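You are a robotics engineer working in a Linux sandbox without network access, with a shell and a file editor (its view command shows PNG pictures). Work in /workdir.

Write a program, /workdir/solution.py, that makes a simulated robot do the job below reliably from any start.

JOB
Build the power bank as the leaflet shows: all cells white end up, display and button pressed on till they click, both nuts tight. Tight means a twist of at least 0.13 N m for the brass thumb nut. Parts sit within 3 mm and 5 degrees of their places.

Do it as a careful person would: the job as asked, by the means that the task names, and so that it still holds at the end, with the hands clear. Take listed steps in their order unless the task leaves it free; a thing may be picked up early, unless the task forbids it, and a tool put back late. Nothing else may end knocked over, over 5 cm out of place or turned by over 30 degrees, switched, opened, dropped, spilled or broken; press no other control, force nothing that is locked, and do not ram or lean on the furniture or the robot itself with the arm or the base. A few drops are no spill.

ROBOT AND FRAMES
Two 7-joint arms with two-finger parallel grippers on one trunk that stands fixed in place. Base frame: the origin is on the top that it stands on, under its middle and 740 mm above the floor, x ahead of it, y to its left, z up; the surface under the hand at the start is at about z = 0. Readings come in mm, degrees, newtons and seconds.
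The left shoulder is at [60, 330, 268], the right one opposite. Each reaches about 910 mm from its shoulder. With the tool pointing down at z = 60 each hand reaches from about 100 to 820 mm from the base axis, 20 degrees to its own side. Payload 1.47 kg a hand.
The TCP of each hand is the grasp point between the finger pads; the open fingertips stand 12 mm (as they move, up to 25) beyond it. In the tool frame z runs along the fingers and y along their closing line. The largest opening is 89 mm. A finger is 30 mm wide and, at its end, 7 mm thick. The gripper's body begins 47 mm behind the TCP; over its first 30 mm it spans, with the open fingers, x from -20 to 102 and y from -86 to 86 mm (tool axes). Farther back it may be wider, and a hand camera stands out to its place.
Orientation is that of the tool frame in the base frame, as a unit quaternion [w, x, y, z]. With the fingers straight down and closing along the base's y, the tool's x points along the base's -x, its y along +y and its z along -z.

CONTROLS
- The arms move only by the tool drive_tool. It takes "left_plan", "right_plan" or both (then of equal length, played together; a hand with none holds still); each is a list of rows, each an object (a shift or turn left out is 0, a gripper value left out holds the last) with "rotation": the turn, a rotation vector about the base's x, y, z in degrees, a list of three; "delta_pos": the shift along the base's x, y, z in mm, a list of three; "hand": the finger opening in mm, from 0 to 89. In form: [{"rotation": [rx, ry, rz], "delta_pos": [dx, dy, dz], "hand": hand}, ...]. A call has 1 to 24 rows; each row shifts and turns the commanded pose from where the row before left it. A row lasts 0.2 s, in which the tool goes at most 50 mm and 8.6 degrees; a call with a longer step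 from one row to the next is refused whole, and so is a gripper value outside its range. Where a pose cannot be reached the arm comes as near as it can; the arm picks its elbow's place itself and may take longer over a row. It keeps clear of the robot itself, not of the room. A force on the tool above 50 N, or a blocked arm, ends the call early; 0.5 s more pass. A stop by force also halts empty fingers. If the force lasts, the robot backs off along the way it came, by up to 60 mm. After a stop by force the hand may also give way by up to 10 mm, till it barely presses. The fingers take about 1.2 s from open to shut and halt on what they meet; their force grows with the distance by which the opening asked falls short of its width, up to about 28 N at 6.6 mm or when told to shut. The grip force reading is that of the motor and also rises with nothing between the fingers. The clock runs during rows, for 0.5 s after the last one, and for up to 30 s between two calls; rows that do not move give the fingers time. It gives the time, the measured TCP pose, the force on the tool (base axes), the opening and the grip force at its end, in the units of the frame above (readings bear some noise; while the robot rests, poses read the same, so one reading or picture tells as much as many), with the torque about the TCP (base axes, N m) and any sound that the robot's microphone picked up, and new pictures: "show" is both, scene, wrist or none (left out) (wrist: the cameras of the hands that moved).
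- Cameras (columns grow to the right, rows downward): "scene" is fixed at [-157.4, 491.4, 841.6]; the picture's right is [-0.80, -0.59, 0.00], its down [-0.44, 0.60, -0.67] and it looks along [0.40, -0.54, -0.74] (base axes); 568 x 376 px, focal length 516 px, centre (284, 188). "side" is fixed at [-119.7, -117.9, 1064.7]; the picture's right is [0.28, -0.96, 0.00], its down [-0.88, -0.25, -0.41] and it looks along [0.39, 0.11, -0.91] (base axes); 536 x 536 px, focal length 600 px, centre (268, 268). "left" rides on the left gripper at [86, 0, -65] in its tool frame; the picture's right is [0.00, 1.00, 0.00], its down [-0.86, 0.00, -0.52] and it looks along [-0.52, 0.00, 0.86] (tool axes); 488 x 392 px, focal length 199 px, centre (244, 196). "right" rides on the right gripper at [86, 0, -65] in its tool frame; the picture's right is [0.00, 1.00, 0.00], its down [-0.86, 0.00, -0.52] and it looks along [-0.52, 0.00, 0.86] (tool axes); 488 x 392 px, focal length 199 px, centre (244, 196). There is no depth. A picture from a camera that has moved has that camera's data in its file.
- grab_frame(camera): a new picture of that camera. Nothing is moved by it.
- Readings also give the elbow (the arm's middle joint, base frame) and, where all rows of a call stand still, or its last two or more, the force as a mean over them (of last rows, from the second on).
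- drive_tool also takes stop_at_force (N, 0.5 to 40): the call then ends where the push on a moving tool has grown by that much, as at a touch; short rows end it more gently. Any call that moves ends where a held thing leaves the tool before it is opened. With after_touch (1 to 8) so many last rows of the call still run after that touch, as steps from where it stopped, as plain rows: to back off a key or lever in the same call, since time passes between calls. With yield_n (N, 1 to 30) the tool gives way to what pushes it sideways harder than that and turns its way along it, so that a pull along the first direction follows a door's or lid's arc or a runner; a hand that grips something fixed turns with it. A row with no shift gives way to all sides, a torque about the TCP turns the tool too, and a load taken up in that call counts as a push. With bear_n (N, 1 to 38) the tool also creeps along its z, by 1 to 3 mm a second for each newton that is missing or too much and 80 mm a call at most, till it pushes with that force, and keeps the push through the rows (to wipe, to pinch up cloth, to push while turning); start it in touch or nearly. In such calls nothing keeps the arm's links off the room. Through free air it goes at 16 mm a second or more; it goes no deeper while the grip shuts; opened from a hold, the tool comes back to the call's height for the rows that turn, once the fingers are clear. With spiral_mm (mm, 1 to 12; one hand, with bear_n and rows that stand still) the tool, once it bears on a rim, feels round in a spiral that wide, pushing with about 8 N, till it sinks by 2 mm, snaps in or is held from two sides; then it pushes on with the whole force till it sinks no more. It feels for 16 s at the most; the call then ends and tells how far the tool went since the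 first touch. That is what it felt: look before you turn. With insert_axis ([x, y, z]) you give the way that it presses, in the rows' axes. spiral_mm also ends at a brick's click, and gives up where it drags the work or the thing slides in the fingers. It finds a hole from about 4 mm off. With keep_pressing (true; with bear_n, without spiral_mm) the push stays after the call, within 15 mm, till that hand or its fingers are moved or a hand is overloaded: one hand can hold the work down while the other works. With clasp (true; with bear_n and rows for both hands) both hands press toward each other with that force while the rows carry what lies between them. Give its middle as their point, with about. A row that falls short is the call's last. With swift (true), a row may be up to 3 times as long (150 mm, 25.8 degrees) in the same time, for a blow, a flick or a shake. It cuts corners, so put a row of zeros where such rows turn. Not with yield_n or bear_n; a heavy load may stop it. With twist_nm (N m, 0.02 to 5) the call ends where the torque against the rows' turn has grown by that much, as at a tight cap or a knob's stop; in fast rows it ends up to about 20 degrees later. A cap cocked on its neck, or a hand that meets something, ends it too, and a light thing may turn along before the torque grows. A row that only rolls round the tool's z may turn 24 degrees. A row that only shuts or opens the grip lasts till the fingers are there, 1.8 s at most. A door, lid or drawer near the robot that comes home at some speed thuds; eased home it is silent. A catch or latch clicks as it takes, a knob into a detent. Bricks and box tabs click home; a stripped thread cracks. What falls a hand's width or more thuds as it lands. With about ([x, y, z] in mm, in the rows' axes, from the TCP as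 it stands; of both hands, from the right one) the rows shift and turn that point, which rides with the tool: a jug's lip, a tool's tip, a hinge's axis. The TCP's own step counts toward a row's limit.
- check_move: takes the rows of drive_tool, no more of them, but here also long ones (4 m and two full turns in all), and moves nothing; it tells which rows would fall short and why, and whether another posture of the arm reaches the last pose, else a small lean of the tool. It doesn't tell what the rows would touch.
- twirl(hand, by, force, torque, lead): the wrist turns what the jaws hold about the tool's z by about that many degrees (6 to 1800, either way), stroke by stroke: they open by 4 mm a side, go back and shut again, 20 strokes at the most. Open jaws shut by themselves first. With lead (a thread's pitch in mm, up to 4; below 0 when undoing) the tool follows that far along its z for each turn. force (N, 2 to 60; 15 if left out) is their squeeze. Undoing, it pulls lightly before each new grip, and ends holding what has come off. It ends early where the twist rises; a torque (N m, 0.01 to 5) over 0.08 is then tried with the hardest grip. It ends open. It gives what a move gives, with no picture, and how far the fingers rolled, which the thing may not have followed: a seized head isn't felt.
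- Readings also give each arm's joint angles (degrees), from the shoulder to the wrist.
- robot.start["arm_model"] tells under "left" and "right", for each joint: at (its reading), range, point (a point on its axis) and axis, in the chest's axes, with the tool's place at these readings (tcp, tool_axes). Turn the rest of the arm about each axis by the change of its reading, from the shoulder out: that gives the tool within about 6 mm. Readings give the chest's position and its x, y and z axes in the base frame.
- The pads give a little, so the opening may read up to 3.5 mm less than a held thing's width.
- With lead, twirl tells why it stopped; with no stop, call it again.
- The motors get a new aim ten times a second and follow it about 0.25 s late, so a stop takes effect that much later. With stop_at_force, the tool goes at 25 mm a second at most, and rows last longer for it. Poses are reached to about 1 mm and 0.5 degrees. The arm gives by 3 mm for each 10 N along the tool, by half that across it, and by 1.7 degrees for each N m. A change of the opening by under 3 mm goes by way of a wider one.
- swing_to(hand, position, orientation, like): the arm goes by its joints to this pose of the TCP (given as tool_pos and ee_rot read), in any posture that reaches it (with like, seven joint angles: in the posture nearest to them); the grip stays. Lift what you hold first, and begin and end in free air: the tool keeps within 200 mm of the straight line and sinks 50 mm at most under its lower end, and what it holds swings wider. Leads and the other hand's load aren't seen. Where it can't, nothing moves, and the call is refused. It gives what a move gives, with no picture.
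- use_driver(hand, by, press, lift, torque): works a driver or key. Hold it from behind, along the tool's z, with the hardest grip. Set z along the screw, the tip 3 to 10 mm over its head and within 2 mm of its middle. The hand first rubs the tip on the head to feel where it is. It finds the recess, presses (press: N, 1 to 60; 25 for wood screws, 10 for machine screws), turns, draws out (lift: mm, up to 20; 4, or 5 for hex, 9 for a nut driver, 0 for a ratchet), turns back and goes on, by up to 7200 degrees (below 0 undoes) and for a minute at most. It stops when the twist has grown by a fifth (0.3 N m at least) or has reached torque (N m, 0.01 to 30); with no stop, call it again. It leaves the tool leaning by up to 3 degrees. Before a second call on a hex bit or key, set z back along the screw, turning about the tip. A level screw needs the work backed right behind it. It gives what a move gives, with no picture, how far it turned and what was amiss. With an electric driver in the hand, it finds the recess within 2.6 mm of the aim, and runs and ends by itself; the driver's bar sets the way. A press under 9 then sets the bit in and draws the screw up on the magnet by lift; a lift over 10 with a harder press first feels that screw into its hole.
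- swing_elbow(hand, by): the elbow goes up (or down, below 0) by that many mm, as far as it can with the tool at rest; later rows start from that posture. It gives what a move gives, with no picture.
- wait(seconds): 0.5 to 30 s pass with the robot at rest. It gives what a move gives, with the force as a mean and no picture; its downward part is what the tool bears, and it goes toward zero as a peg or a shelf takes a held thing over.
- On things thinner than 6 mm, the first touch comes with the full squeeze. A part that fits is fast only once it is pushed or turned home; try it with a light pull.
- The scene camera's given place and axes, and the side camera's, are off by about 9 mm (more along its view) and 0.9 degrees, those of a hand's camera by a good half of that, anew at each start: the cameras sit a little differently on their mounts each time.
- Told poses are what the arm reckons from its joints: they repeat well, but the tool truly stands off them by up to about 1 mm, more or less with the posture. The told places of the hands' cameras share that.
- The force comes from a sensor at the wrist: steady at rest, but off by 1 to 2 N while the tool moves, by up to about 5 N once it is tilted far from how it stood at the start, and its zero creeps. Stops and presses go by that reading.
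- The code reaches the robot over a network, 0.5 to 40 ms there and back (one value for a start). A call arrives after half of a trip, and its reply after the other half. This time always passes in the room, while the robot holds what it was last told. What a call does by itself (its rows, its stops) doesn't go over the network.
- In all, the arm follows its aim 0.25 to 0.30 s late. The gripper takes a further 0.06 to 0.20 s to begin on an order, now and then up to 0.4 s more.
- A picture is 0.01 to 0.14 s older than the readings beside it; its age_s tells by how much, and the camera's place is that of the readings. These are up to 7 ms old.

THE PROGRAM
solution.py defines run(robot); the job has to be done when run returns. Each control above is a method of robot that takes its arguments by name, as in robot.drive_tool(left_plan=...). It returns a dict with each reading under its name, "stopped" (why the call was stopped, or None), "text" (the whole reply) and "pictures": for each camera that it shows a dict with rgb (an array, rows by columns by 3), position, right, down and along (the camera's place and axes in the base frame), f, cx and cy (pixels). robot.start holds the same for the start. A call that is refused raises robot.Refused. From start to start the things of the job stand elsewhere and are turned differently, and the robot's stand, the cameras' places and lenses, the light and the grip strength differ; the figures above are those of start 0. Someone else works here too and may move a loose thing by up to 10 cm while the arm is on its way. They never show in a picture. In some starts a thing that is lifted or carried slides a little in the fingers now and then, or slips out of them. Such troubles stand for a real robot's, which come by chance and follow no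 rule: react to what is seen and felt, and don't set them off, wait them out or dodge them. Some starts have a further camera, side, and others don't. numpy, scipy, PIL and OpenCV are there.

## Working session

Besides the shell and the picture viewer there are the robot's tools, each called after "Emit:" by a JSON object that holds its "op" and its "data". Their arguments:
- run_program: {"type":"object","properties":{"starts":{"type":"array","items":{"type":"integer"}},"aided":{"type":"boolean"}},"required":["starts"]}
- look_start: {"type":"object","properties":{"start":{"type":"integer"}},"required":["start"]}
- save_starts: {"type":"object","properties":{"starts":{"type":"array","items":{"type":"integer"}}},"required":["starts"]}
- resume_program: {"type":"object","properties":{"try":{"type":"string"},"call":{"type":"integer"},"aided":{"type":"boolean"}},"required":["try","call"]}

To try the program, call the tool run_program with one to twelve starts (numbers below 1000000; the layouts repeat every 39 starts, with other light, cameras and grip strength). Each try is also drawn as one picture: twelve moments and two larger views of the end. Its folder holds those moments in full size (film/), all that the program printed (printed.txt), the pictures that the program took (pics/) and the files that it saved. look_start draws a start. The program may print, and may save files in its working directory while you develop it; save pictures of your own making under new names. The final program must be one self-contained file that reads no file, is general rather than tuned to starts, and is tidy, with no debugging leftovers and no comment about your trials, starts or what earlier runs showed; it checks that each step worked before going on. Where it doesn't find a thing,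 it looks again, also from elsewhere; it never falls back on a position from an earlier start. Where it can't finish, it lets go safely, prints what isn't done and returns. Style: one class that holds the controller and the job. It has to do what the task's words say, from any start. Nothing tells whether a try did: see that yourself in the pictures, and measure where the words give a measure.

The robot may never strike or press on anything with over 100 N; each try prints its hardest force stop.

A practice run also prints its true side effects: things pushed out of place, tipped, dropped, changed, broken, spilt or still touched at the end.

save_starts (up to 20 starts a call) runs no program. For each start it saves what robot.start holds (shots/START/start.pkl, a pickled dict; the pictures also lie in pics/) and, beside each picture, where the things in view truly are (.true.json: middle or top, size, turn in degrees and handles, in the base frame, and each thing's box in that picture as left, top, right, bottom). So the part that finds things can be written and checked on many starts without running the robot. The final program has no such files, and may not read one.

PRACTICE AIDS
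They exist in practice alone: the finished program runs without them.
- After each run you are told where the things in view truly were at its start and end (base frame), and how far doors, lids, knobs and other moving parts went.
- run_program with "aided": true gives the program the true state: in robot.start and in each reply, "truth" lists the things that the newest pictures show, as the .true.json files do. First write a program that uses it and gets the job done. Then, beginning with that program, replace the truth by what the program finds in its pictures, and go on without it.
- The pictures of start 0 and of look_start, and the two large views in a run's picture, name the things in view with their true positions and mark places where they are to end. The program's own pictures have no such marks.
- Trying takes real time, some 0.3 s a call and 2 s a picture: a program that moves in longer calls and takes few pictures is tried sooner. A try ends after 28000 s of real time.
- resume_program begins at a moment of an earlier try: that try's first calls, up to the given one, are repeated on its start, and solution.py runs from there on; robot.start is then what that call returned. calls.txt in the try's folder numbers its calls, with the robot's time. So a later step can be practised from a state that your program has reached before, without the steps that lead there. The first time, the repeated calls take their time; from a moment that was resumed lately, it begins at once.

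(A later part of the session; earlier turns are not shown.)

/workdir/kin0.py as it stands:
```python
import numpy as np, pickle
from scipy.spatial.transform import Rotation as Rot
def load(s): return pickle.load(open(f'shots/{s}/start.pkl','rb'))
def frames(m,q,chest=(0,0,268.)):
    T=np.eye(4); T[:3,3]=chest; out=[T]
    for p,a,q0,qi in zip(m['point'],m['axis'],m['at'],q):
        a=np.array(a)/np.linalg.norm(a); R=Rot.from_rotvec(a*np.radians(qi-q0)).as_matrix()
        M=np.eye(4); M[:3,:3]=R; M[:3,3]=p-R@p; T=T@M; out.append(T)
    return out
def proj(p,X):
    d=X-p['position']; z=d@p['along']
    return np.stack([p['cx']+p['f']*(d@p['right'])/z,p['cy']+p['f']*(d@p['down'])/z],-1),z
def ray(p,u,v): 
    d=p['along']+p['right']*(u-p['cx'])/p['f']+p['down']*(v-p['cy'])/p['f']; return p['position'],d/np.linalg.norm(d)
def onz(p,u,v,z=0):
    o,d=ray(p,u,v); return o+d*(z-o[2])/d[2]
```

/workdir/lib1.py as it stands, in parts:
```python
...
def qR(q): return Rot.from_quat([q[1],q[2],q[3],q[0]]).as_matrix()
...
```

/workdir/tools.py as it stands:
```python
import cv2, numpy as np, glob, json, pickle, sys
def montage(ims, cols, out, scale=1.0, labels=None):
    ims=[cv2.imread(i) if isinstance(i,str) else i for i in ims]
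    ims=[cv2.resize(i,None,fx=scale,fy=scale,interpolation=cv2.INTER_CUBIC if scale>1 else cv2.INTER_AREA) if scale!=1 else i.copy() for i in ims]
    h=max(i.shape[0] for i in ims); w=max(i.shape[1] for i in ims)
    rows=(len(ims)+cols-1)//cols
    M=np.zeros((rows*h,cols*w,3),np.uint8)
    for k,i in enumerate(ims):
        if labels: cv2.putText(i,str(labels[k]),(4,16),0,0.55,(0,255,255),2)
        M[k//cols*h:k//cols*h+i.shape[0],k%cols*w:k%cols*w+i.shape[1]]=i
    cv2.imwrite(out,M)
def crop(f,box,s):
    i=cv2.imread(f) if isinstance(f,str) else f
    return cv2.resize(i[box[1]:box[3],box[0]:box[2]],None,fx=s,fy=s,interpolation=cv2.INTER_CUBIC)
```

View /workdir/v/a.png

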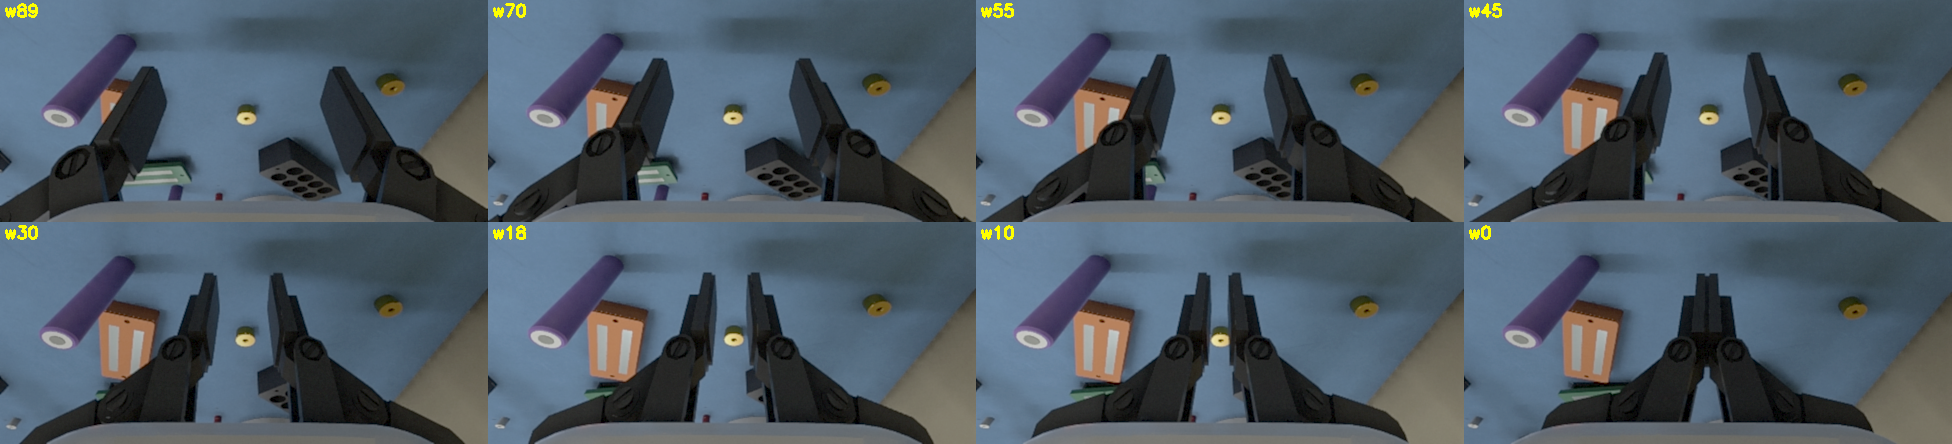

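View /workdir/v/b.png

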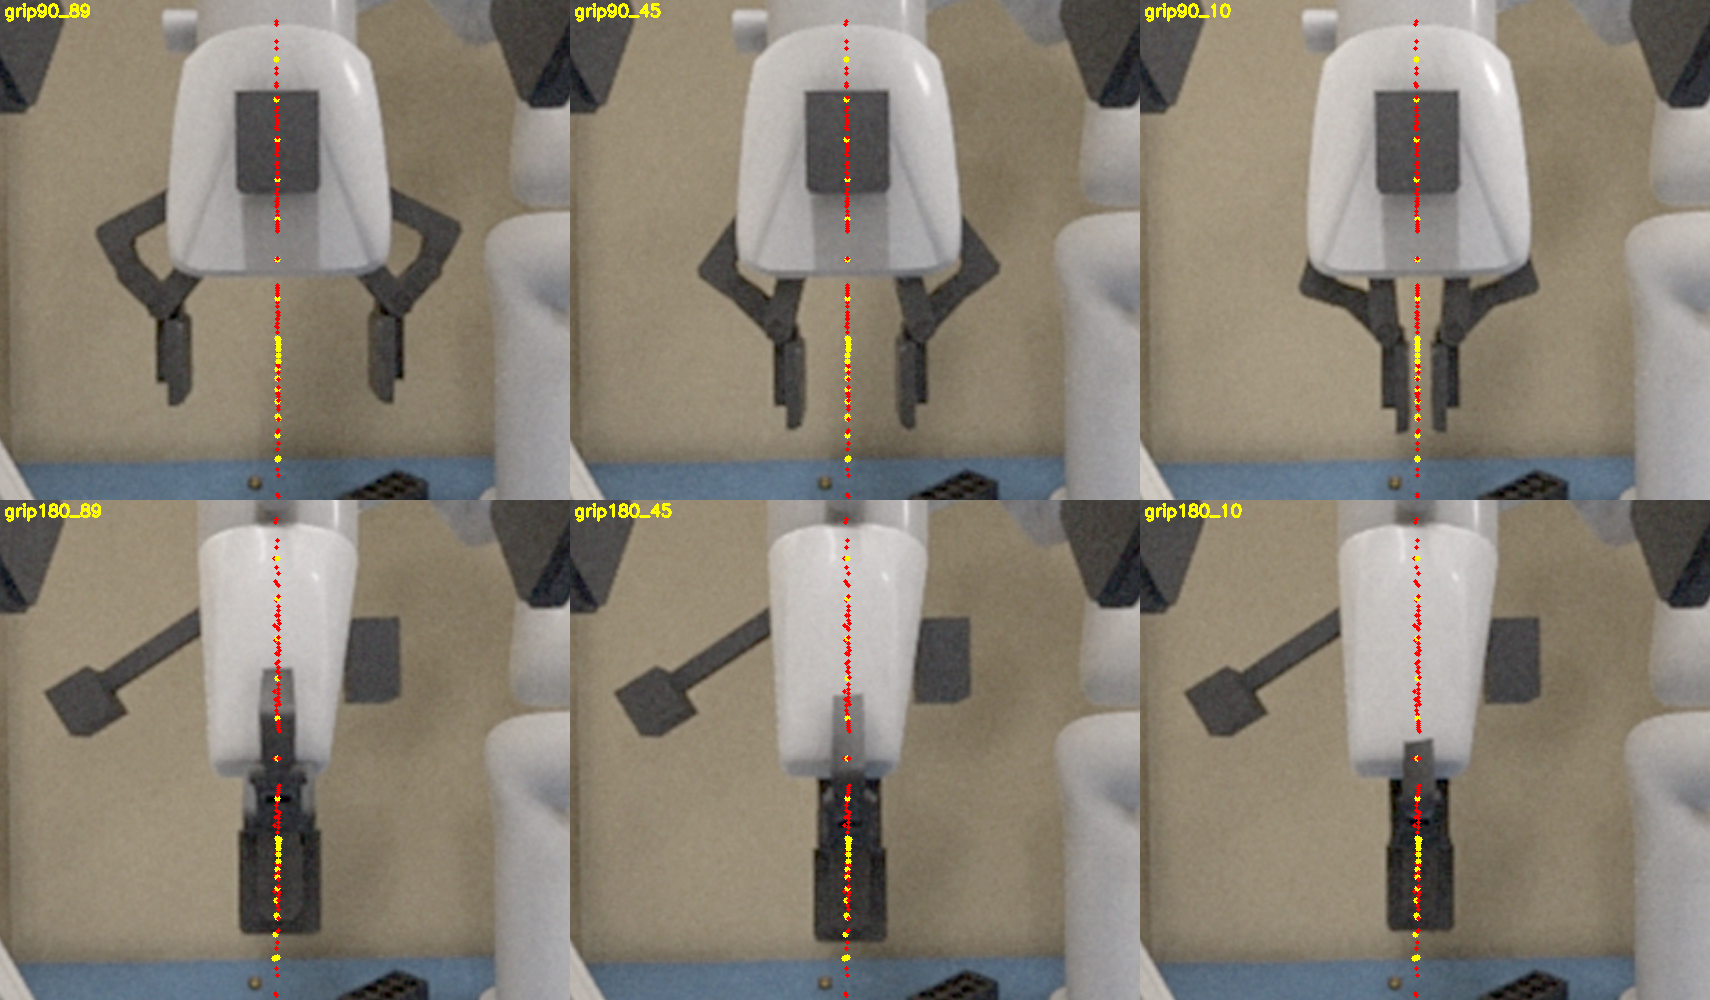

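```bash
cd /workdir; python3 -c "
from kin0 import *
from lib1 import qR
np.set_printoptions(suppress=True,precision=2,linewidth=150)
for s in range(8):
    S=load(s)
    for h in ('left','right'):
        p=S['pictures'][h]; R=np.array(S['arm_model'][h]['tool_axes']).T
        C=R.T@np.stack([p['right'],p['down'],p['along']],1)
        print(s,h,R.T@(p['position']-S[h+'_tool_pos']),np.degrees([np.arctan2(-C[0,2],C[2,2]),C[1,2],C[0,0]]))
L=pickle.load(open('runs/005_start0/log.pkl','rb'))
for l in L:
    h=l['cam'];p=l['pic'];R=qR(l[h+'_ee_rot']);C=R.T@np.stack([p['right'],p['down'],p['along']],1)
    print(h,R.T@(p['position']-l[h+'_tool_pos']),np.degrees([np.arctan2(-C[0,2],C[2,2]),C[1,2],C[0,0]]))
"; python3 -c "
import sys; sys.path.insert(0,'/workdir')
from tools import *
g=lambda f:(255*(cv2.imread(f)[215:]/255.)**0.7).astype(np.uint8)
montage([g(f'/workdir/shots/{s}/pics/000_{h}.png') for s in range(6) for h in ('left','right')],4,'/workdir/v/a.png')"
```

```text
0 left [ 87.39  -0.32 -64.41] [31.14  0.    0.05]
0 right [ 87.56  -1.16 -64.45] [31.14  0.02  0.06]
1 left [ 84.82   0.13 -64.35] [31.2   0.    0.03]
1 right [ 84.09   0.27 -64.62] [31.19 -0.    0.02]
2 left [ 85.61   1.04 -64.38] [31.15  0.05  0.06]
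2 right [ 85.54   1.75 -64.55] [31.17  0.05  0.06]
3 left [ 87.35  -0.44 -64.53] [31.13 -0.08 -0.04]
3 right [ 87.74  -0.89 -64.55] [31.14 -0.08 -0.04]
4 left [ 86.7    0.67 -64.4 ] [31.14  0.02  0.01]
4 right [ 87.69   1.08 -64.42] [31.13  0.02 -0.01]
5 left [ 85.12   0.95 -63.97] [31.12 -0.02  0.06]
5 right [ 84.88   1.56 -64.83] [31.11 -0.01  0.06]
6 left [ 86.59   0.57 -64.51] [31.26  0.06  0.03]
6 right [ 87.51   1.05 -64.92] [31.26  0.04  0.03]
7 left [ 85.18  -0.14 -64.53] [31.09  0.01  0.02]
7 right [ 84.68   0.09 -64.73] [31.09  0.    0.02]
right [ 84.88   1.26 -64.78] [31.1  0.1  0.1]
right [ 84.84   1.2  -64.54] [31.13  0.    0.05]
right [ 85.04   1.2  -64.44] [31.11  0.05  0.09]
right [ 85.2    1.37 -64.5 ] [31.15 -0.02 -0.02]
right [ 84.94   0.82 -64.53] [31.17  0.08  0.16]
right [ 85.01   1.12 -64.6 ] [31.16  0.07  0.11]
right [ 85.     0.87 -64.6 ] [31.12  0.04  0.03]
right [ 84.98   1.08 -64.4 ] [31.22  0.1   0.05]
left [ 85.89  -0.96 -64.18] [31.08  0.07  0.04]
left [ 85.89  -0.96 -64.18] [31.08  0.06  0.04]
left [ 85.89  -0.96 -64.18] [31.08  0.06  0.04]
left [ 85.89  -0.96 -64.18] [31.08  0.07  0.04]
left [ 85.89  -0.96 -64.18] [31.08  0.06  0.03]
left [ 85.89  -0.96 -64.18] [31.08  0.06  0.04]
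left [ 85.89  -0.96 -64.18] [31.08  0.06  0.04]
left [ 85.89  -0.96 -64.18] [31.08  0.06  0.03]
left [ 85.89  -0.96 -64.18] [31.08  0.06  0.04]
```

View /workdir/v/a.png

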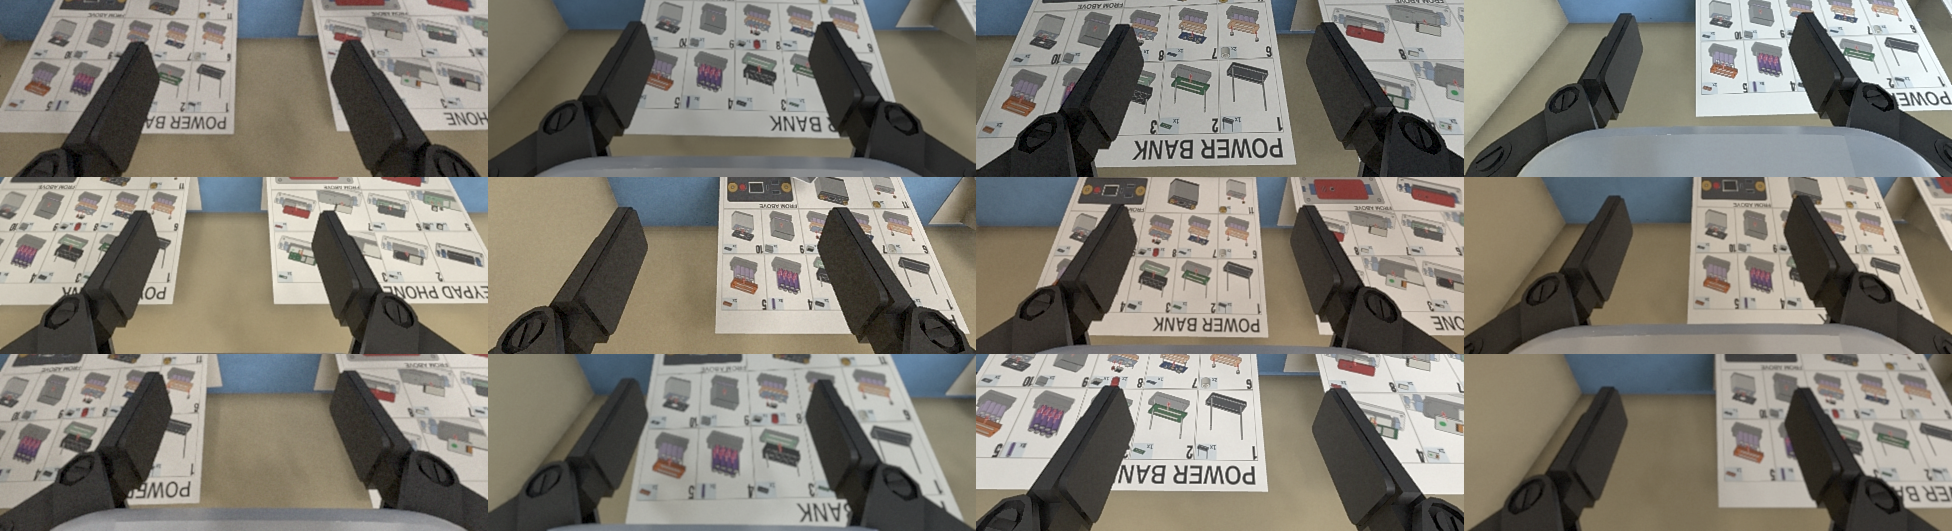

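```bash
mkdir -p /workdir/src; cd /workdir; cat > src/10_geometry.py <<'E'
import cv2
import numpy as np
from scipy.spatial.transform import Rotation
from types import SimpleNamespace

# ----------------------------------------------------------------------------------------------
# Poses (4 x 4, mm and degrees) and solids
# ----------------------------------------------------------------------------------------------

HANDS = ("left", "right")
DOWN = np.diag([-1.0, 1.0, -1.0, 1.0])


def shift(x=0.0, y=0.0, z=0.0):
    pose = np.eye(4)
    pose[:3, 3] = x, y, z
    return pose


def turn(x=0.0, y=0.0, z=0.0):
    pose = np.eye(4)
    pose[:3, :3] = Rotation.from_rotvec([x, y, z], degrees=True).as_matrix()
    return pose


def inverse(pose):
    result = np.eye(4)
    result[:3, :3] = pose[:3, :3].T
    result[:3, 3] = -pose[:3, :3].T @ pose[:3, 3]
    return result


def apply(pose, points):
    """Points (n, 3) moved by one pose, or by each of a stack of poses."""
    return np.asarray(points) @ np.swapaxes(pose[..., :3, :3], -1, -2) + pose[..., None, :3, 3]


def step_between(start, end):
    """Shift and rotation vector from one pose to another, in the axes that both are given in."""
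    rotation = Rotation.from_matrix(end[:3, :3] @ start[:3, :3].T).as_rotvec(degrees=True)
    return end[:3, 3] - start[:3, 3], rotation


def stepped(pose, delta, rotation):
    result = turn(*rotation) @ pose
    result[:3, 3] = pose[:3, 3] + delta
    return result


def poses_between(start, end, mm, degrees):
    delta, rotation = step_between(start, end)
    count = max(1, int(np.ceil(max(np.linalg.norm(delta) / mm, np.linalg.norm(rotation) / degrees))))
    return [stepped(start, delta * k / count, rotation * k / count) for k in range(1, count + 1)]


def yaw_of(pose):
    return np.degrees(np.arctan2(pose[1, 0], pose[0, 0]))


def tilt_of(pose):
    return np.degrees(np.arccos(np.clip(abs(pose[2, 2]), 0, 1)))


def level(pose, z=None):
    """The upright pose at the same place and with the same yaw."""
    return shift(pose[0, 3], pose[1, 3], pose[2, 3] if z is None else z) @ turn(z=yaw_of(pose))


def distance(a, b):
    return float(np.linalg.norm(a[:3, 3] - b[:3, 3]))


def prism(length, width, bottom, top, radius=0.0, x=0.0, y=0.0):
    """An upright block with rounded corners; a cylinder if the radius is half its width."""
    return SimpleNamespace(pose=shift(x, y, (bottom + top) / 2), radius=radius,
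                           half=np.array([length, width, top - bottom]) / 2)


def cylinder(diameter, bottom, top, x=0.0, y=0.0):
    return prism(diameter, diameter, bottom, top, diameter / 2, x, y)


def placed(pose, solids):
    return [SimpleNamespace(pose=pose @ s.pose, radius=s.radius, half=s.half) for s in solids]


def depth_outside(solid, points):
    """Signed distance of points from a solid."""
    local = np.abs((points - solid.pose[:3, 3]) @ solid.pose[:3, :3]) - solid.half
    x, y, z = local[..., 0] + solid.radius, local[..., 1] + solid.radius, local[..., 2]
    flat = np.hypot(np.maximum(x, 0), np.maximum(y, 0)) + np.minimum(np.maximum(x, y), 0) - solid.radius
    return np.hypot(np.maximum(flat, 0), np.maximum(z, 0)) + np.minimum(np.maximum(flat, z), 0)


def gap_to(solids, centres, radii, limit=40.0):
    """Smallest gap, up to limit, between the solids and each set of balls (..., n, 3)."""
    gap = np.full(centres.shape[:-2], limit)
    low, high = centres.reshape(-1, 3).min(0), centres.reshape(-1, 3).max(0)
    for solid in solids:
        reach = np.abs(solid.pose[:3, :3]) @ solid.half + limit + np.max(radii)
        if (solid.pose[:3, 3] + reach > low).all() and (solid.pose[:3, 3] - reach < high).all():
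            gap = np.minimum(gap, (depth_outside(solid, centres) - radii).min(-1))
    return gap


def gap_between(centres, radii, others, other_radii):
    """Smallest gap between two sets of balls."""
    apart = np.linalg.norm(centres[..., :, None, :] - others[..., None, :, :], axis=-1)
    return (apart - radii[:, None] - other_radii).min((-1, -2))


def grid(*axes):
    return np.stack(np.meshgrid(*axes, indexing="ij"), -1).reshape(-1, len(axes)).astype(float)


E
cat > src/20_robot.py <<'E'
# ----------------------------------------------------------------------------------------------
# The robot's shape and kinematics
# ----------------------------------------------------------------------------------------------

# Balls that cover the right arm with all joints at zero: link, centre from the arm's foot, radius.
ARM_BALLS = np.array([
    (1, 0, 0, 267, 52), (2, 0, 72, 267, 52), (2, 0, 72, 330, 50), (2, 0, 72, 390, 55), (2, 0, 0, 435, 48),
    (3, 5, 0, 480, 46), (3, 30, 0, 525, 48), (3, 52, 15, 561, 52),
    (4, 52, -72, 561, 62), (4, 15, -68, 600, 56), (4, -25, -62, 640, 56), (4, -25, -15, 675, 46),
    (4, -25, 0, 715, 44), (5, -25, 0, 750, 42), (5, -25, -35, 795, 42), (5, -25, -70, 845, 38),
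    (5, -25, -70, 903, 45), (6, -25, 5, 903, 48), (6, -65, 0, 903, 45), (6, -101, 0, 895, 52),
    (6, -101, 0, 950, 42), (7, -101, 0, 985, 44)], float)
ARM_LINKS, ARM_RADII = ARM_BALLS[:, 0].astype(int), ARM_BALLS[:, 4]
ARM_FOOT = [cylinder(130, 0, 14), cylinder(96, 0, 267), prism(60, 60, 0, 60, 10, x=-60)]
CAMERA_POST = [cylinder(100, 0, 70), prism(172, 76, 60, 150, 25, x=-20)] + placed(
    shift(-15, 0, 150) @ turn(y=-14), [cylinder(44, 0, 640), prism(150, 150, 590, 740, 20)])
NOMINAL_MOUNT = np.array([[0, -0.8559, -0.5172, 86], [1, 0, 0, 0], [0, -0.5172, 0.8559, -65], [0, 0, 0, 1.0]])
FINGER_HALF_WIDTH = 16.0


def tip_reach(opening):
    """How far the fingertips stand beyond the TCP; the fingers move on an arc."""
    return np.sqrt(55.0 ** 2 - ((opening - 17.0) / 2) ** 2) - 29.4


def gripper_balls(opening):
    """Balls (x, y, z, radius) that cover the gripper in the tool frame, finest at the fingertips."""
    inner, tip = opening / 2, tip_reach(opening)
    elbow = np.array([np.interp(opening, (10, 45, 89), v) for v in ((51, 67, 82), (-44, -53, -71))])
    knuckle = np.array([inner + 11, tip - 47])
    across = np.linspace(-15, 15, 6)
    half = [grid(across, (inner + 1, inner + 6), (tip - 1, tip - 7), [1]),
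            grid(across[[0, 2, 3, 5]], (inner + 2, inner + 10.5), (tip - 16, tip - 26, tip - 36), [2]),
            grid((-8, 8), [knuckle[0]], [knuckle[1]], [9]),
            [(0, *(knuckle + (elbow - knuckle) * s), 10) for s in (0.35, 0.7, 1.0)],
            grid((-10, 10), (14, 40), [-60], [13]), grid([0], [26], (-80, -110, -140), [32]),
            grid((-47,), [7], (-95, -115), [13]), grid((90, 104), [6], (-78, -88), [12])]
    half = np.concatenate([np.asarray(part, float) for part in half])
    middle = [(0, 0, -125, 38), (0, 0, -155, 40), (45, 0, -114, 8), (62, 0, -104, 8), (77, 0, -95, 8)]
    return np.concatenate([half, half * (1, -1, 1, 1), middle])


def link_poses(points, axes, angles):
    """Displacement (n, 8, 4, 4) of each link for n sets of joint angles."""
    angles = np.radians(np.atleast_2d(angles))[..., None, None]
    cross = np.cross(np.eye(3), axes[:, None])
    joints = np.tile(np.eye(4), (len(angles), 7, 1, 1))
    joints[..., :3, :3] += np.sin(angles) * cross + (1 - np.cos(angles)) * (cross @ cross)
    joints[..., :3, 3] = points - (joints[..., :3, :3] @ points[..., None])[..., 0]
    links = [np.broadcast_to(np.eye(4), joints[:, 0].shape)]
    for k in range(7):
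        links.append(links[-1] @ joints[:, k])
    return np.stack(links, 1)


def arm_from(model, chest):
    """The arm's description, brought to the posture with all joints at zero."""
    axes = np.array(model["axis"]) / np.linalg.norm(model["axis"], axis=1)[:, None]
    points = np.array(model["point"]) + chest
    links = link_poses(points, axes, -np.array(model["at"]))[0]
    tool = shift(*(model["tcp"] + chest))
    tool[:3, :3] = Rotation.from_matrix(np.array(model["tool_axes"]).T).as_matrix()
    side = np.sign(axes[0, 2])
    foot = points[0] * (1, 1, 0)
    return SimpleNamespace(points=apply(links[1:], points[:, None])[:, 0], tool=links[7] @ tool,
                           axes=(links[1:, :3, :3] @ axes[..., None])[..., 0], side=side, foot=foot,
                           limits=np.array(model["range"]), balls=ARM_BALLS[:, 1:4] * (1, side, 1) + foot)


def arm_state(arm, angles):
    """Tool poses and the centres of the arm's balls for sets of joint angles."""
    links = link_poses(arm.points, arm.axes, angles)
    return links[:, 7] @ arm.tool, apply(links[:, ARM_LINKS], arm.balls[:, None])[:, :, 0]


def solve_joints(arm, target, angles, rounds):
    """Moves each set of joint angles to the target by the least motion; tells which got there."""
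    angles = np.array(angles, float).reshape(-1, 7)
    for _ in range(rounds + 1):
        links = link_poses(arm.points, arm.axes, angles)
        tool = links[:, 7] @ arm.tool
        axes = (links[:, 1:, :3, :3] @ arm.axes[..., None])[..., 0]
        lever = tool[:, None, :3, 3] - apply(links[:, 1:], arm.points[:, None])[:, :, 0]
        columns = np.concatenate([np.cross(axes, lever) / 300, axes], -1)
        rotation = Rotation.from_matrix(target[:3, :3] @ tool[:, :3, :3].transpose(0, 2, 1)).as_rotvec()
        error = np.c_[(target[:3, 3] - tool[:, :3, 3]) / 300, rotation]
        normal = columns.transpose(0, 2, 1) @ columns + 1e-4 * np.eye(6)
        change = (columns @ np.linalg.solve(normal, error[..., None]))[..., 0]
        angles += np.degrees(change / np.maximum(1, np.abs(change).max(1) / 0.5)[:, None])
    return angles, np.linalg.norm(error, axis=1) < 2e-3


def postures_for(arm, target, near):
    """Distinct postures in which the arm reaches the target, the elbow swung to various sides."""
    offset = target[:3, 3] - 200 * target[:3, 2] - arm.foot
    heading = np.degrees(np.arctan2(offset[1] * arm.side, offset[0]))
    seeds = [(heading - swivel * share, lean, swivel, 120, 0, 70, 0)
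             for swivel, share in ((0, 0), (25, 0), (-25, 0), (45, 0.6), (-45, 0.6), (90, 0.6), (-90, 0.6))
             for lean in (-25, 30)]
    if np.hypot(*offset[:2]) < 330:
        seeds += [(heading - swivel, 10, swivel, 150, flip, -20, 0)
                  for swivel in (0, 70, -70) for flip in (150, -150, 100, -100)]
    seeds = np.array(seeds + [near], float)
    tools = arm_state(arm, seeds)[0][:, :3]
    roll = np.arctan2(tools[..., 1] @ target[:3, 0], tools[..., 0] @ target[:3, 0])
    seeds[:, 6] += np.degrees(roll) * arm.side
    angles, reached = solve_joints(arm, target, seeds, 14)
    angles[:, ::2] = (angles[:, ::2] + 180) % 360 - 180
    distinct = []
    for posture in angles[reached & (joint_room(arm, angles) > 3)]:
        if all(np.abs(posture - other).max() > 8 for other in distinct):
            distinct.append(posture)
    return np.array(distinct).reshape(-1, 7)


def joint_room(arm, angles):
    return np.minimum(angles - arm.limits[:, 0], arm.limits[:, 1] - angles).min(-1)


def joint_line(start, end, degrees=3.0):
    return np.linspace(start, end, 2 + int(np.abs(end - start).max() / degrees))


E
python3 - <<'E'
import pickle,time
exec(open('/workdir/src/10_geometry.py').read()+open('/workdir/src/20_robot.py').read())
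np.set_printoptions(suppress=True,precision=1,linewidth=150)
S=pickle.load(open('/workdir/shots/0/start.pkl','rb'))
for h in HANDS:
    a=arm_from(S['arm_model'][h],np.array(S['chest position']))
    print(arm_state(a,S[h+'_joint angles'])[0][0,:3,3],S[h+'_tool_pos'])
    for p,y in (((350,-100,30),120),((128,-253,30),120)):
        t=time.time(); Q=postures_for(a,shift(*p)@turn(z=y)@DOWN,S[h+'_joint angles']); print(h,p,time.time()-t); print(Q)
print(len(gripper_balls(40)))
E
```

```text
[321.4 223.1 374.5] [321.7, 222.9, 374.9]
left (350, -100, 30) 0.007056236267089844
[[  56.    26.4    0.   117.3   -0.    36.3   -4. ]
 [  45.8   26.8   10.5  117.2   -7.9   36.6    1.5]
 [  66.2   26.8  -10.4  117.2    7.9   36.6   -9.5]
 [  19.7   33.1   38.   115.9  -30.7   41.2   17. ]
 [  92.3   33.1  -38.1  115.9   30.8   41.2  -25.1]
 [ -84.6  -34.7  138.4  115.5   34.1   42.4  -27.2]
 [   9.3   39.4   50.1  114.7  -42.5   46.2   24.4]
 [-163.5  -34.7 -138.4  115.6  -34.1   42.4   19.2]
 [ 102.7   39.4  -50.1  114.7   42.5   46.2  -32.5]
 [  81.2   29.3  -26.1  116.7   20.3   38.4  -18.1]]
left (128, -253, 30) 0.007403135299682617
[[  83.4   36.9   -0.1   99.4    0.1   43.7   23.3]
 [  73.    37.6   11.9   99.2  -10.4   44.3   29.9]
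 [  93.9   37.6  -12.1   99.2   10.6   44.3   16.6]
 [  50.1   45.4   40.    97.5  -36.2   50.8   45.5]
 [  57.5   41.6   30.4   98.3  -27.1   47.6   40.3]
 [ 116.5   45.4  -40.    97.5   36.2   50.8    1.1]
 [ 107.8   41.1  -28.7   98.4   25.5   47.1    7.3]
 [ -65.7  -44.1  143.    97.7   33.4   49.7    2.7]
 [-127.5  -44.  -143.2   97.8  -33.1   49.6   43.7]]
[388.1 -49.4 327.7] [388.3, -49.6, 327.6]
right (350, -100, 30) 0.0058040618896484375
[[ 38.4   5.4   0.1 149.7  -0.   24.9  98.4]
 [ 30.3   5.4   7.8 149.7  -1.8  24.9  99.7]
 [ 21.    5.6  16.8 149.7  -3.9  25.  101.3]
 [ 46.4   5.4  -7.7 149.7   1.7  24.9  97.2]
 [ 56.1   5.7 -17.1 149.7   3.9  25.   95.6]
 [  3.4   6.6  33.7 149.6  -8.6  25.2 104.7]
 [ -5.6   7.5  42.3 149.5 -11.7  25.5 107. ]
 [ 73.5   6.6 -33.8 149.6   8.6  25.2  92.2]
 [ 82.9   7.5 -42.6 149.5  11.9  25.5  89.8]
 [-33.7  16.7  67.6 148.  -32.7  29.5 122.2]
 [110.9  16.9 -68.  148.   33.1  29.6  74.3]]
right (128, -253, 30) 0.006188869476318359
[[ -79.7   20.7  146.   174.8  152.4  -25.2  -26.6]
 [ -87.9   18.5  151.   173.9  157.8  -24.   -35.2]
 [   1.1  -19.5   31.5  174.3 -155.2  -24.5 -111.7]
 [  96.1  -19.5  -31.4  174.3  155.2  -24.5  -31. ]]
137
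```

```bash
cd /workdir; cat > src/50_motion.py <<'E'
# ----------------------------------------------------------------------------------------------
# The controller and the job
# ----------------------------------------------------------------------------------------------

CLEAR_HEIGHT = 125.0  # Above this the hand passes over everything that stands on the table.
TABLE = prism(4000, 4000, -100, 0)
CLUTTER = prism(4000, 4000, -100, CLEAR_HEIGHT - 10)


class PowerBankBuilder:
    """Steps that go wrong raise RuntimeError; the step is then taken up again from what is seen."""

    def __init__(self, robot):
        self.robot = robot
        self.readings = dict(robot.start)
        chest = np.array(robot.start["chest position"])
        self.arms = {hand: arm_from(robot.start["arm_model"][hand], chest) for hand in HANDS}
        self.aims = {hand: self.tool(hand) for hand in HANDS}
        self.openings = {hand: self.width(hand) for hand in HANDS}
        self.loads = {hand: None for hand in HANDS}
        self.mounts = {hand: NOMINAL_MOUNT.copy() for hand in HANDS}
        self.random = np.random.default_rng(0)
        self.room = []
        self.things = []

    # ------------------------------------------------------------------ readings and plain moves

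    def call(self, control, **arguments):
        reply = getattr(self.robot, control)(**arguments)
        self.readings.update({key: value for key, value in reply.items() if key.startswith(HANDS)})
        return reply

    def tool(self, hand):
        w, x, y, z = self.readings[hand + "_ee_rot"]
        pose = shift(*self.readings[hand + "_tool_pos"])
        pose[:3, :3] = Rotation.from_quat([x, y, z, w]).as_matrix()
        return pose

    def joints(self, hand):
        return np.array(self.readings[hand + "_joint angles"], float)

    def width(self, hand):
        return self.readings[hand + "_gripper_width"]

    def force(self, hand):
        return np.array(self.readings[hand + "_ft_force"])

    def drive(self, hand, poses, opening=None, **options):
        """Takes the commanded pose through the given ones; returns why it stopped early, if it did."""
        if opening is not None:
            self.openings[hand] = opening
        for first in range(0, len(poses), 24):
            line, rows = [self.aims[hand]] + poses[first:first + 24], []
            for start, end in zip(line, line[1:]):
                delta, rotation = step_between(start, end)
                rows.append({"delta_pos": delta.tolist(), "rotation": rotation.tolist()})
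            if opening is not None:
                rows[0]["hand"] = float(opening)
            stopped = self.call("drive_tool", **{hand + "_plan": rows}, **options)["stopped"]
            self.aims[hand] = line[-1]
            if stopped:
                self.aims[hand] = self.tool(hand)
                if "row's line" in stopped:
                    dense = [p for a, b in zip(line, line[1:]) for p in [a] + poses_between(a, b, 0.1, 1)]
                    self.aims[hand] = min(dense, key=lambda pose: distance(pose, self.tool(hand)))
                return stopped
        return None

    def move(self, hand, target, opening=None, mm=45.0):
        """A straight move through free air."""
        stopped = self.drive(hand, poses_between(self.aims[hand], target, mm, 8), opening)
        if stopped:
            raise RuntimeError(stopped)
        if distance(self.tool(hand), target) > 4:
            raise RuntimeError("the hand fell short of its aim")

    def set_opening(self, hand, opening):
        self.drive(hand, [self.aims[hand]], opening)

    def swing(self, hand, posture, target=None):
        target = arm_state(self.arms[hand], posture)[0][0] if target is None else target
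        x, y, z, w = Rotation.from_matrix(target[:3, :3]).as_quat().tolist()
        stopped = self.call("swing_to", hand=hand, position=target[:3, 3].tolist(), orientation=[w, x, y, z],
                            like=posture.tolist())["stopped"]
        self.aims[hand] = self.tool(hand) if stopped else target
        if stopped:
            raise RuntimeError(stopped)

    # ------------------------------------------------------------------ keeping clear

    def hand_balls(self, hand):
        """The gripper as it is now, with what it holds."""
        balls, load = gripper_balls(self.width(hand)), self.loads[hand]
        return balls if load is None else np.concatenate([balls, load_balls(load.kind, load.in_hand)])

    def fixtures(self, hand):
        """Everything fixed that this hand has to avoid, but for its own arm's foot."""
        other = self.arms[HANDS[hand == "left"]]
        return self.room + CAMERA_POST + placed(shift(*other.foot), ARM_FOOT + [cylinder(104, 215, 600)])

    def arm_gaps(self, hand, postures, balls):
        """For each posture the gap of the arm to the room, and of the arm and hand to the arm itself."""
        arm = self.arms[hand]
        tools, centres = arm_state(arm, postures)
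        gap = gap_to(self.fixtures(hand) + [CLUTTER], centres, ARM_RADII)
        bulk = balls[balls[:, 3] > 5]
        outer = np.concatenate([centres[:, ARM_LINKS > 5], apply(tools, bulk[:, :3])], 1)
        radii = np.r_[ARM_RADII[ARM_LINKS > 5] - 4, bulk[:, 3]]
        own = np.minimum(gap_between(outer, radii, centres[:, ARM_LINKS < 4], ARM_RADII[ARM_LINKS < 4]),
                         gap_to(placed(shift(*arm.foot), ARM_FOOT), outer, radii))
        forearm = (ARM_LINKS == 4) | (ARM_LINKS == 5) & (ARM_BALLS[:, 3] < 800)
        own = np.minimum(own, gap_between(outer[:, -len(bulk):], bulk[:, 3], centres[:, forearm], ARM_RADII[forearm]))
        wrist = (ARM_LINKS == 5) & (ARM_BALLS[:, 3] > 780)
        own = np.minimum(own, gap_between(centres[:, wrist], ARM_RADII[wrist] - 4,
                                          centres[:, ARM_LINKS < 3], ARM_RADII[ARM_LINKS < 3]))
        return np.minimum(gap, own)

    def travel_gaps(self, hand, postures, balls):
        """For each posture the smallest gap of arm and hand on a way above the things on the table."""
        other = HANDS[hand == "left"]
        tools, centres = arm_state(self.arms[hand], postures)
        hand_centres = apply(tools, balls[:, :3])
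        solids = self.fixtures(hand) + [CLUTTER] + placed(shift(*self.arms[hand].foot), ARM_FOOT)
        gap = np.minimum(self.arm_gaps(hand, postures, balls), gap_to(solids, hand_centres, balls[:, 3]))
        other_tool, other_centres = arm_state(self.arms[other], self.joints(other))
        other_centres = np.concatenate([other_centres[0], apply(other_tool[0], [(0, 0, -40), (20, 0, -100)])])
        other_radii = np.r_[ARM_RADII, 95, 100]
        coarse = (balls[:, 3] > 5) | (np.arange(len(balls)) % 4 == 0)
        return np.minimum(gap, gap_between(np.concatenate([centres, hand_centres[:, coarse]], 1),
                                           np.r_[ARM_RADII, balls[coarse, 3]], other_centres, other_radii))

    def route(self, hand, goal):
        """Postures that lead to the goal by clear, straight joint moves, or None."""
        arm, start, balls = self.arms[hand], self.joints(hand), self.hand_balls(hand)
        ends = np.array([start, goal])
        end_gaps = self.travel_gaps(hand, ends, balls)
        if end_gaps[1] < 0:
            return None

        def clear(a, b):
            line = joint_line(a, b)
            away = np.abs(line[:, None] - ends)[..., :6].max(-1)
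            needed = np.minimum(12.0, (np.minimum(end_gaps, 12) - 2 + 0.25 * np.maximum(away - 6, 0)).min(1))
            places = arm_state(arm, line)[0][:, :3, 3]
            chord = np.linspace(places[0], places[-1], len(places))
            return (np.linalg.norm(places - chord, axis=1).max() < 170
                    and places[:, 2].min() > min(places[0, 2], places[-1, 2]) - 40
                    and (self.travel_gaps(hand, line, balls) >= needed).all())

        if clear(start, goal):
            return [goal]
        trees = [[[start]], [[goal]]]
        for attempt in range(400):
            sample = start + (goal - start) * self.random.uniform(size=7)
            sample += self.random.normal(size=7) * (12 + attempt / 6) * np.array([1, 1, 1, 1, 0.5, 1, 0])
            sample[[1, 3]] -= self.random.uniform(0, 20), self.random.uniform(0, 30)
            sample = np.clip(sample, arm.limits[:, 0] + 8, arm.limits[:, 1] - 8)
            if self.travel_gaps(hand, sample, balls)[0] < 12:
                continue
            joined = []
            for tree in trees:
                nearest = sorted(tree, key=lambda path: np.abs(path[-1] - sample).sum() + 100 * len(path))[:2]
                path = next((path for path in nearest if clear(path[-1], sample)), None)
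                if path:
                    tree.append(path + [sample])
                    joined.append(path)
            if len(joined) == 2:
                way, short = joined[0] + [sample] + joined[1][::-1], [0]
                while short[-1] < len(way) - 1:
                    short.append(next(k for k in range(len(way) - 1, short[-1], -1)
                                      if k == short[-1] + 1 or clear(way[short[-1]], way[k])))
                return [way[k] for k in short[1:]]
        return None

    def park(self, hand, shoulder=90.0):
        """Stands the arm upright, out of the other one's way, with its shoulder turned as given."""
        posture = np.array([shoulder, 0, 30 - shoulder, 20, 0, 40, self.joints(hand)[6].clip(-150, 150)])
        if np.abs(posture - self.joints(hand)).max() > 8:
            self.follow_route(hand, posture)

    def follow_route(self, hand, posture, target=None):
        for _ in range(3):
            way = self.route(hand, posture)
            if way is None:
                break
            try:
                for via in way[:-1]:
                    self.swing(hand, via)
                return self.swing(hand, posture, target)
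            except self.robot.Refused:
                if len(way) == 1:
                    break
        raise RuntimeError("no clear way for the %s arm" % hand)

    def travel(self, hand, posture, target):
        """Brings the hand to a pose above the things on the table, in the given posture."""
        self.park(HANDS[hand == "left"])
        self.follow_route(hand, posture, target)

    def best_posture(self, hand, poses, balls, near=None):
        """The cost and the posture of the arm at the first pose from which it best follows them all."""
        arm = self.arms[hand]
        near = self.joints(hand) if near is None else near
        postures = current = postures_for(arm, poses[0], near)
        if not len(postures):
            return np.inf, None
        gap, room = self.arm_gaps(hand, current, balls), joint_room(arm, current)
        for pose in [p for a, b in zip(poses, poses[1:]) for p in poses_between(a, b, 45, 15)]:
            current, reached = solve_joints(arm, pose, current, 3)
            gap = np.minimum(gap, np.where(reached, self.arm_gaps(hand, current, balls), -1))
            room = np.minimum(room, joint_room(arm, current))
        stretch = np.maximum(0, 55 - np.minimum(postures[:, 3], current[:, 3]))
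        cost = (np.abs(postures - near).max(1) / 60 + np.abs(postures[:, [2, 4]]).sum(1) / 90
                + np.maximum(0, 25 - gap) / 5 + np.maximum(0, 20 - room) / 4 + stretch / 8)
        cost[(gap < 2) | (room < 3)] = np.inf
        return cost.min(), postures[cost.argmin()]

E
cat > dev.py <<'E'
# ---- development only
import pickle as _pickle, time as _time
np.set_printoptions(suppress=True,precision=2,linewidth=170)
def _logged(cls):
    plain=cls.call
    def call(self,control,**a):
        if not hasattr(self,'log'): self.log=[]; self.ncall=0; self.tag=''
        self.ncall+=1
        try: r=plain(self,control,**a)
        except self.robot.Refused as e:
            print('  REFUSED',self.ncall,control,e); raise
        if r.get('stopped') and 'by as much as was asked' not in r['stopped']: print('  STOP',self.ncall,r['stopped'])
        extra={k:v for k,v in r.items() if not k.startswith(HANDS) and k not in('text','stopped','pictures','truth','time','taken','chest position','chest axes')}
        if extra: print('  extra',self.ncall,extra)
        if 'time' in r: self.readings['time']=r['time']
        for c,p in r.get('pictures',{}).items():
            self.log.append(dict(n=self.ncall,tag=self.tag,cam=c,pic={k:v for k,v in p.items() if k!='rgb'},readings={k:v for k,v in self.readings.items() if k not in('pictures','text','truth','arm_model')}))
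        self.last=r
        return r
    cls.call=call
_logged(PowerBankBuilder)
def _save(b): _pickle.dump(getattr(b,'log',[]),open('log.pkl','wb'))
E
cat > exp_collect.py <<'E'
def run(robot):
    b=PowerBankBuilder(robot)
    try: collect(b,robot)
    finally: _save(b)
def collect(b,robot):
    tr=robot.start['truth']
    cells=[t['centre'] for t in tr if t['name']=='purple cell']
    inr=[c for c in cells if any(abs(c[0]-x)<1.5 for x in(205,255,305)) and abs((c[1]-17.5+25)%50-25)<1.5]
    rx=(min(c[0] for c in inr)+max(c[0] for c in inr))/2; ry=np.mean([c[1] for c in inr]); print('rack',rx,ry)
    wall=min(-490,ry-650)
    b.room=[prism(4000,200,0,2000,y=wall-100),prism(200,4000,0,2000,x=rx+460+100)]+placed(shift(rx+255,0,0)@turn(y=30.5),[prism(200,4000,0,310,x=100)])
    def visit(T,hands,tag,opening=None):
        balls=gripper_balls(89)
        for h in hands:
            if gap_to(b.fixtures(h)+placed(shift(*b.arms[h].foot),ARM_FOOT),apply(T,balls[:,:3]),balls[:,3])<8: continue
            c,q=b.best_posture(h,[T],balls)
            if c<6:
                t=_time.process_time()
                try: b.travel(h,q,T)
                except RuntimeError as e: print('fail',e); continue
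                b.tag=tag; b.call('grab_frame',camera=h)
                print(tag,h,b.ncall,b.readings['time'],'cpu %.2f'%(_time.process_time()-t),q.round(),(b.joints(h)-q).round()); return h
        print(tag,'none')
    for h in HANDS:
        for x,y,yaw in ((330,-80 if h=='right' else 250,180),(330,-80 if h=='right' else 250,90),(330,-80 if h=='right' else 250,-90)):
            visit(shift(x,y+min(0,ry-150),240)@turn(z=yaw)@DOWN,[h],'survey')
        for yaw in (90,180,270):
            visit(shift(rx,ry,145)@turn(z=yaw)@DOWN,[h],'rack')
    for y in np.arange(-50,wall+100,-170):
        for yaw in (180,-60):
            visit(shift(340,y,240)@turn(z=yaw)@DOWN,['right'],'survey')
    for t in tr:
        if t['name'] in('purple cell','white spacer'): continue
        for yaw in (t['yaw'],t['yaw']+180):
            visit(shift(*t['centre'][:2],145)@turn(z=yaw)@DOWN,['right','left'],t['name'])
E
cat > build.sh <<'E'
#!/bin/bash
cd /workdir; cat src/*.py > core.py
if [ -n "$1" ]; then cat core.py dev.py "$@" > solution.py; else cp core.py solution.py; fi
python3 -m py_compile solution.py && wc -l solution.py; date
E
chmod +x build.sh; ./build.sh exp_collect.py
```

```text
512 solution.py
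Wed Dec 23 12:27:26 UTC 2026
```

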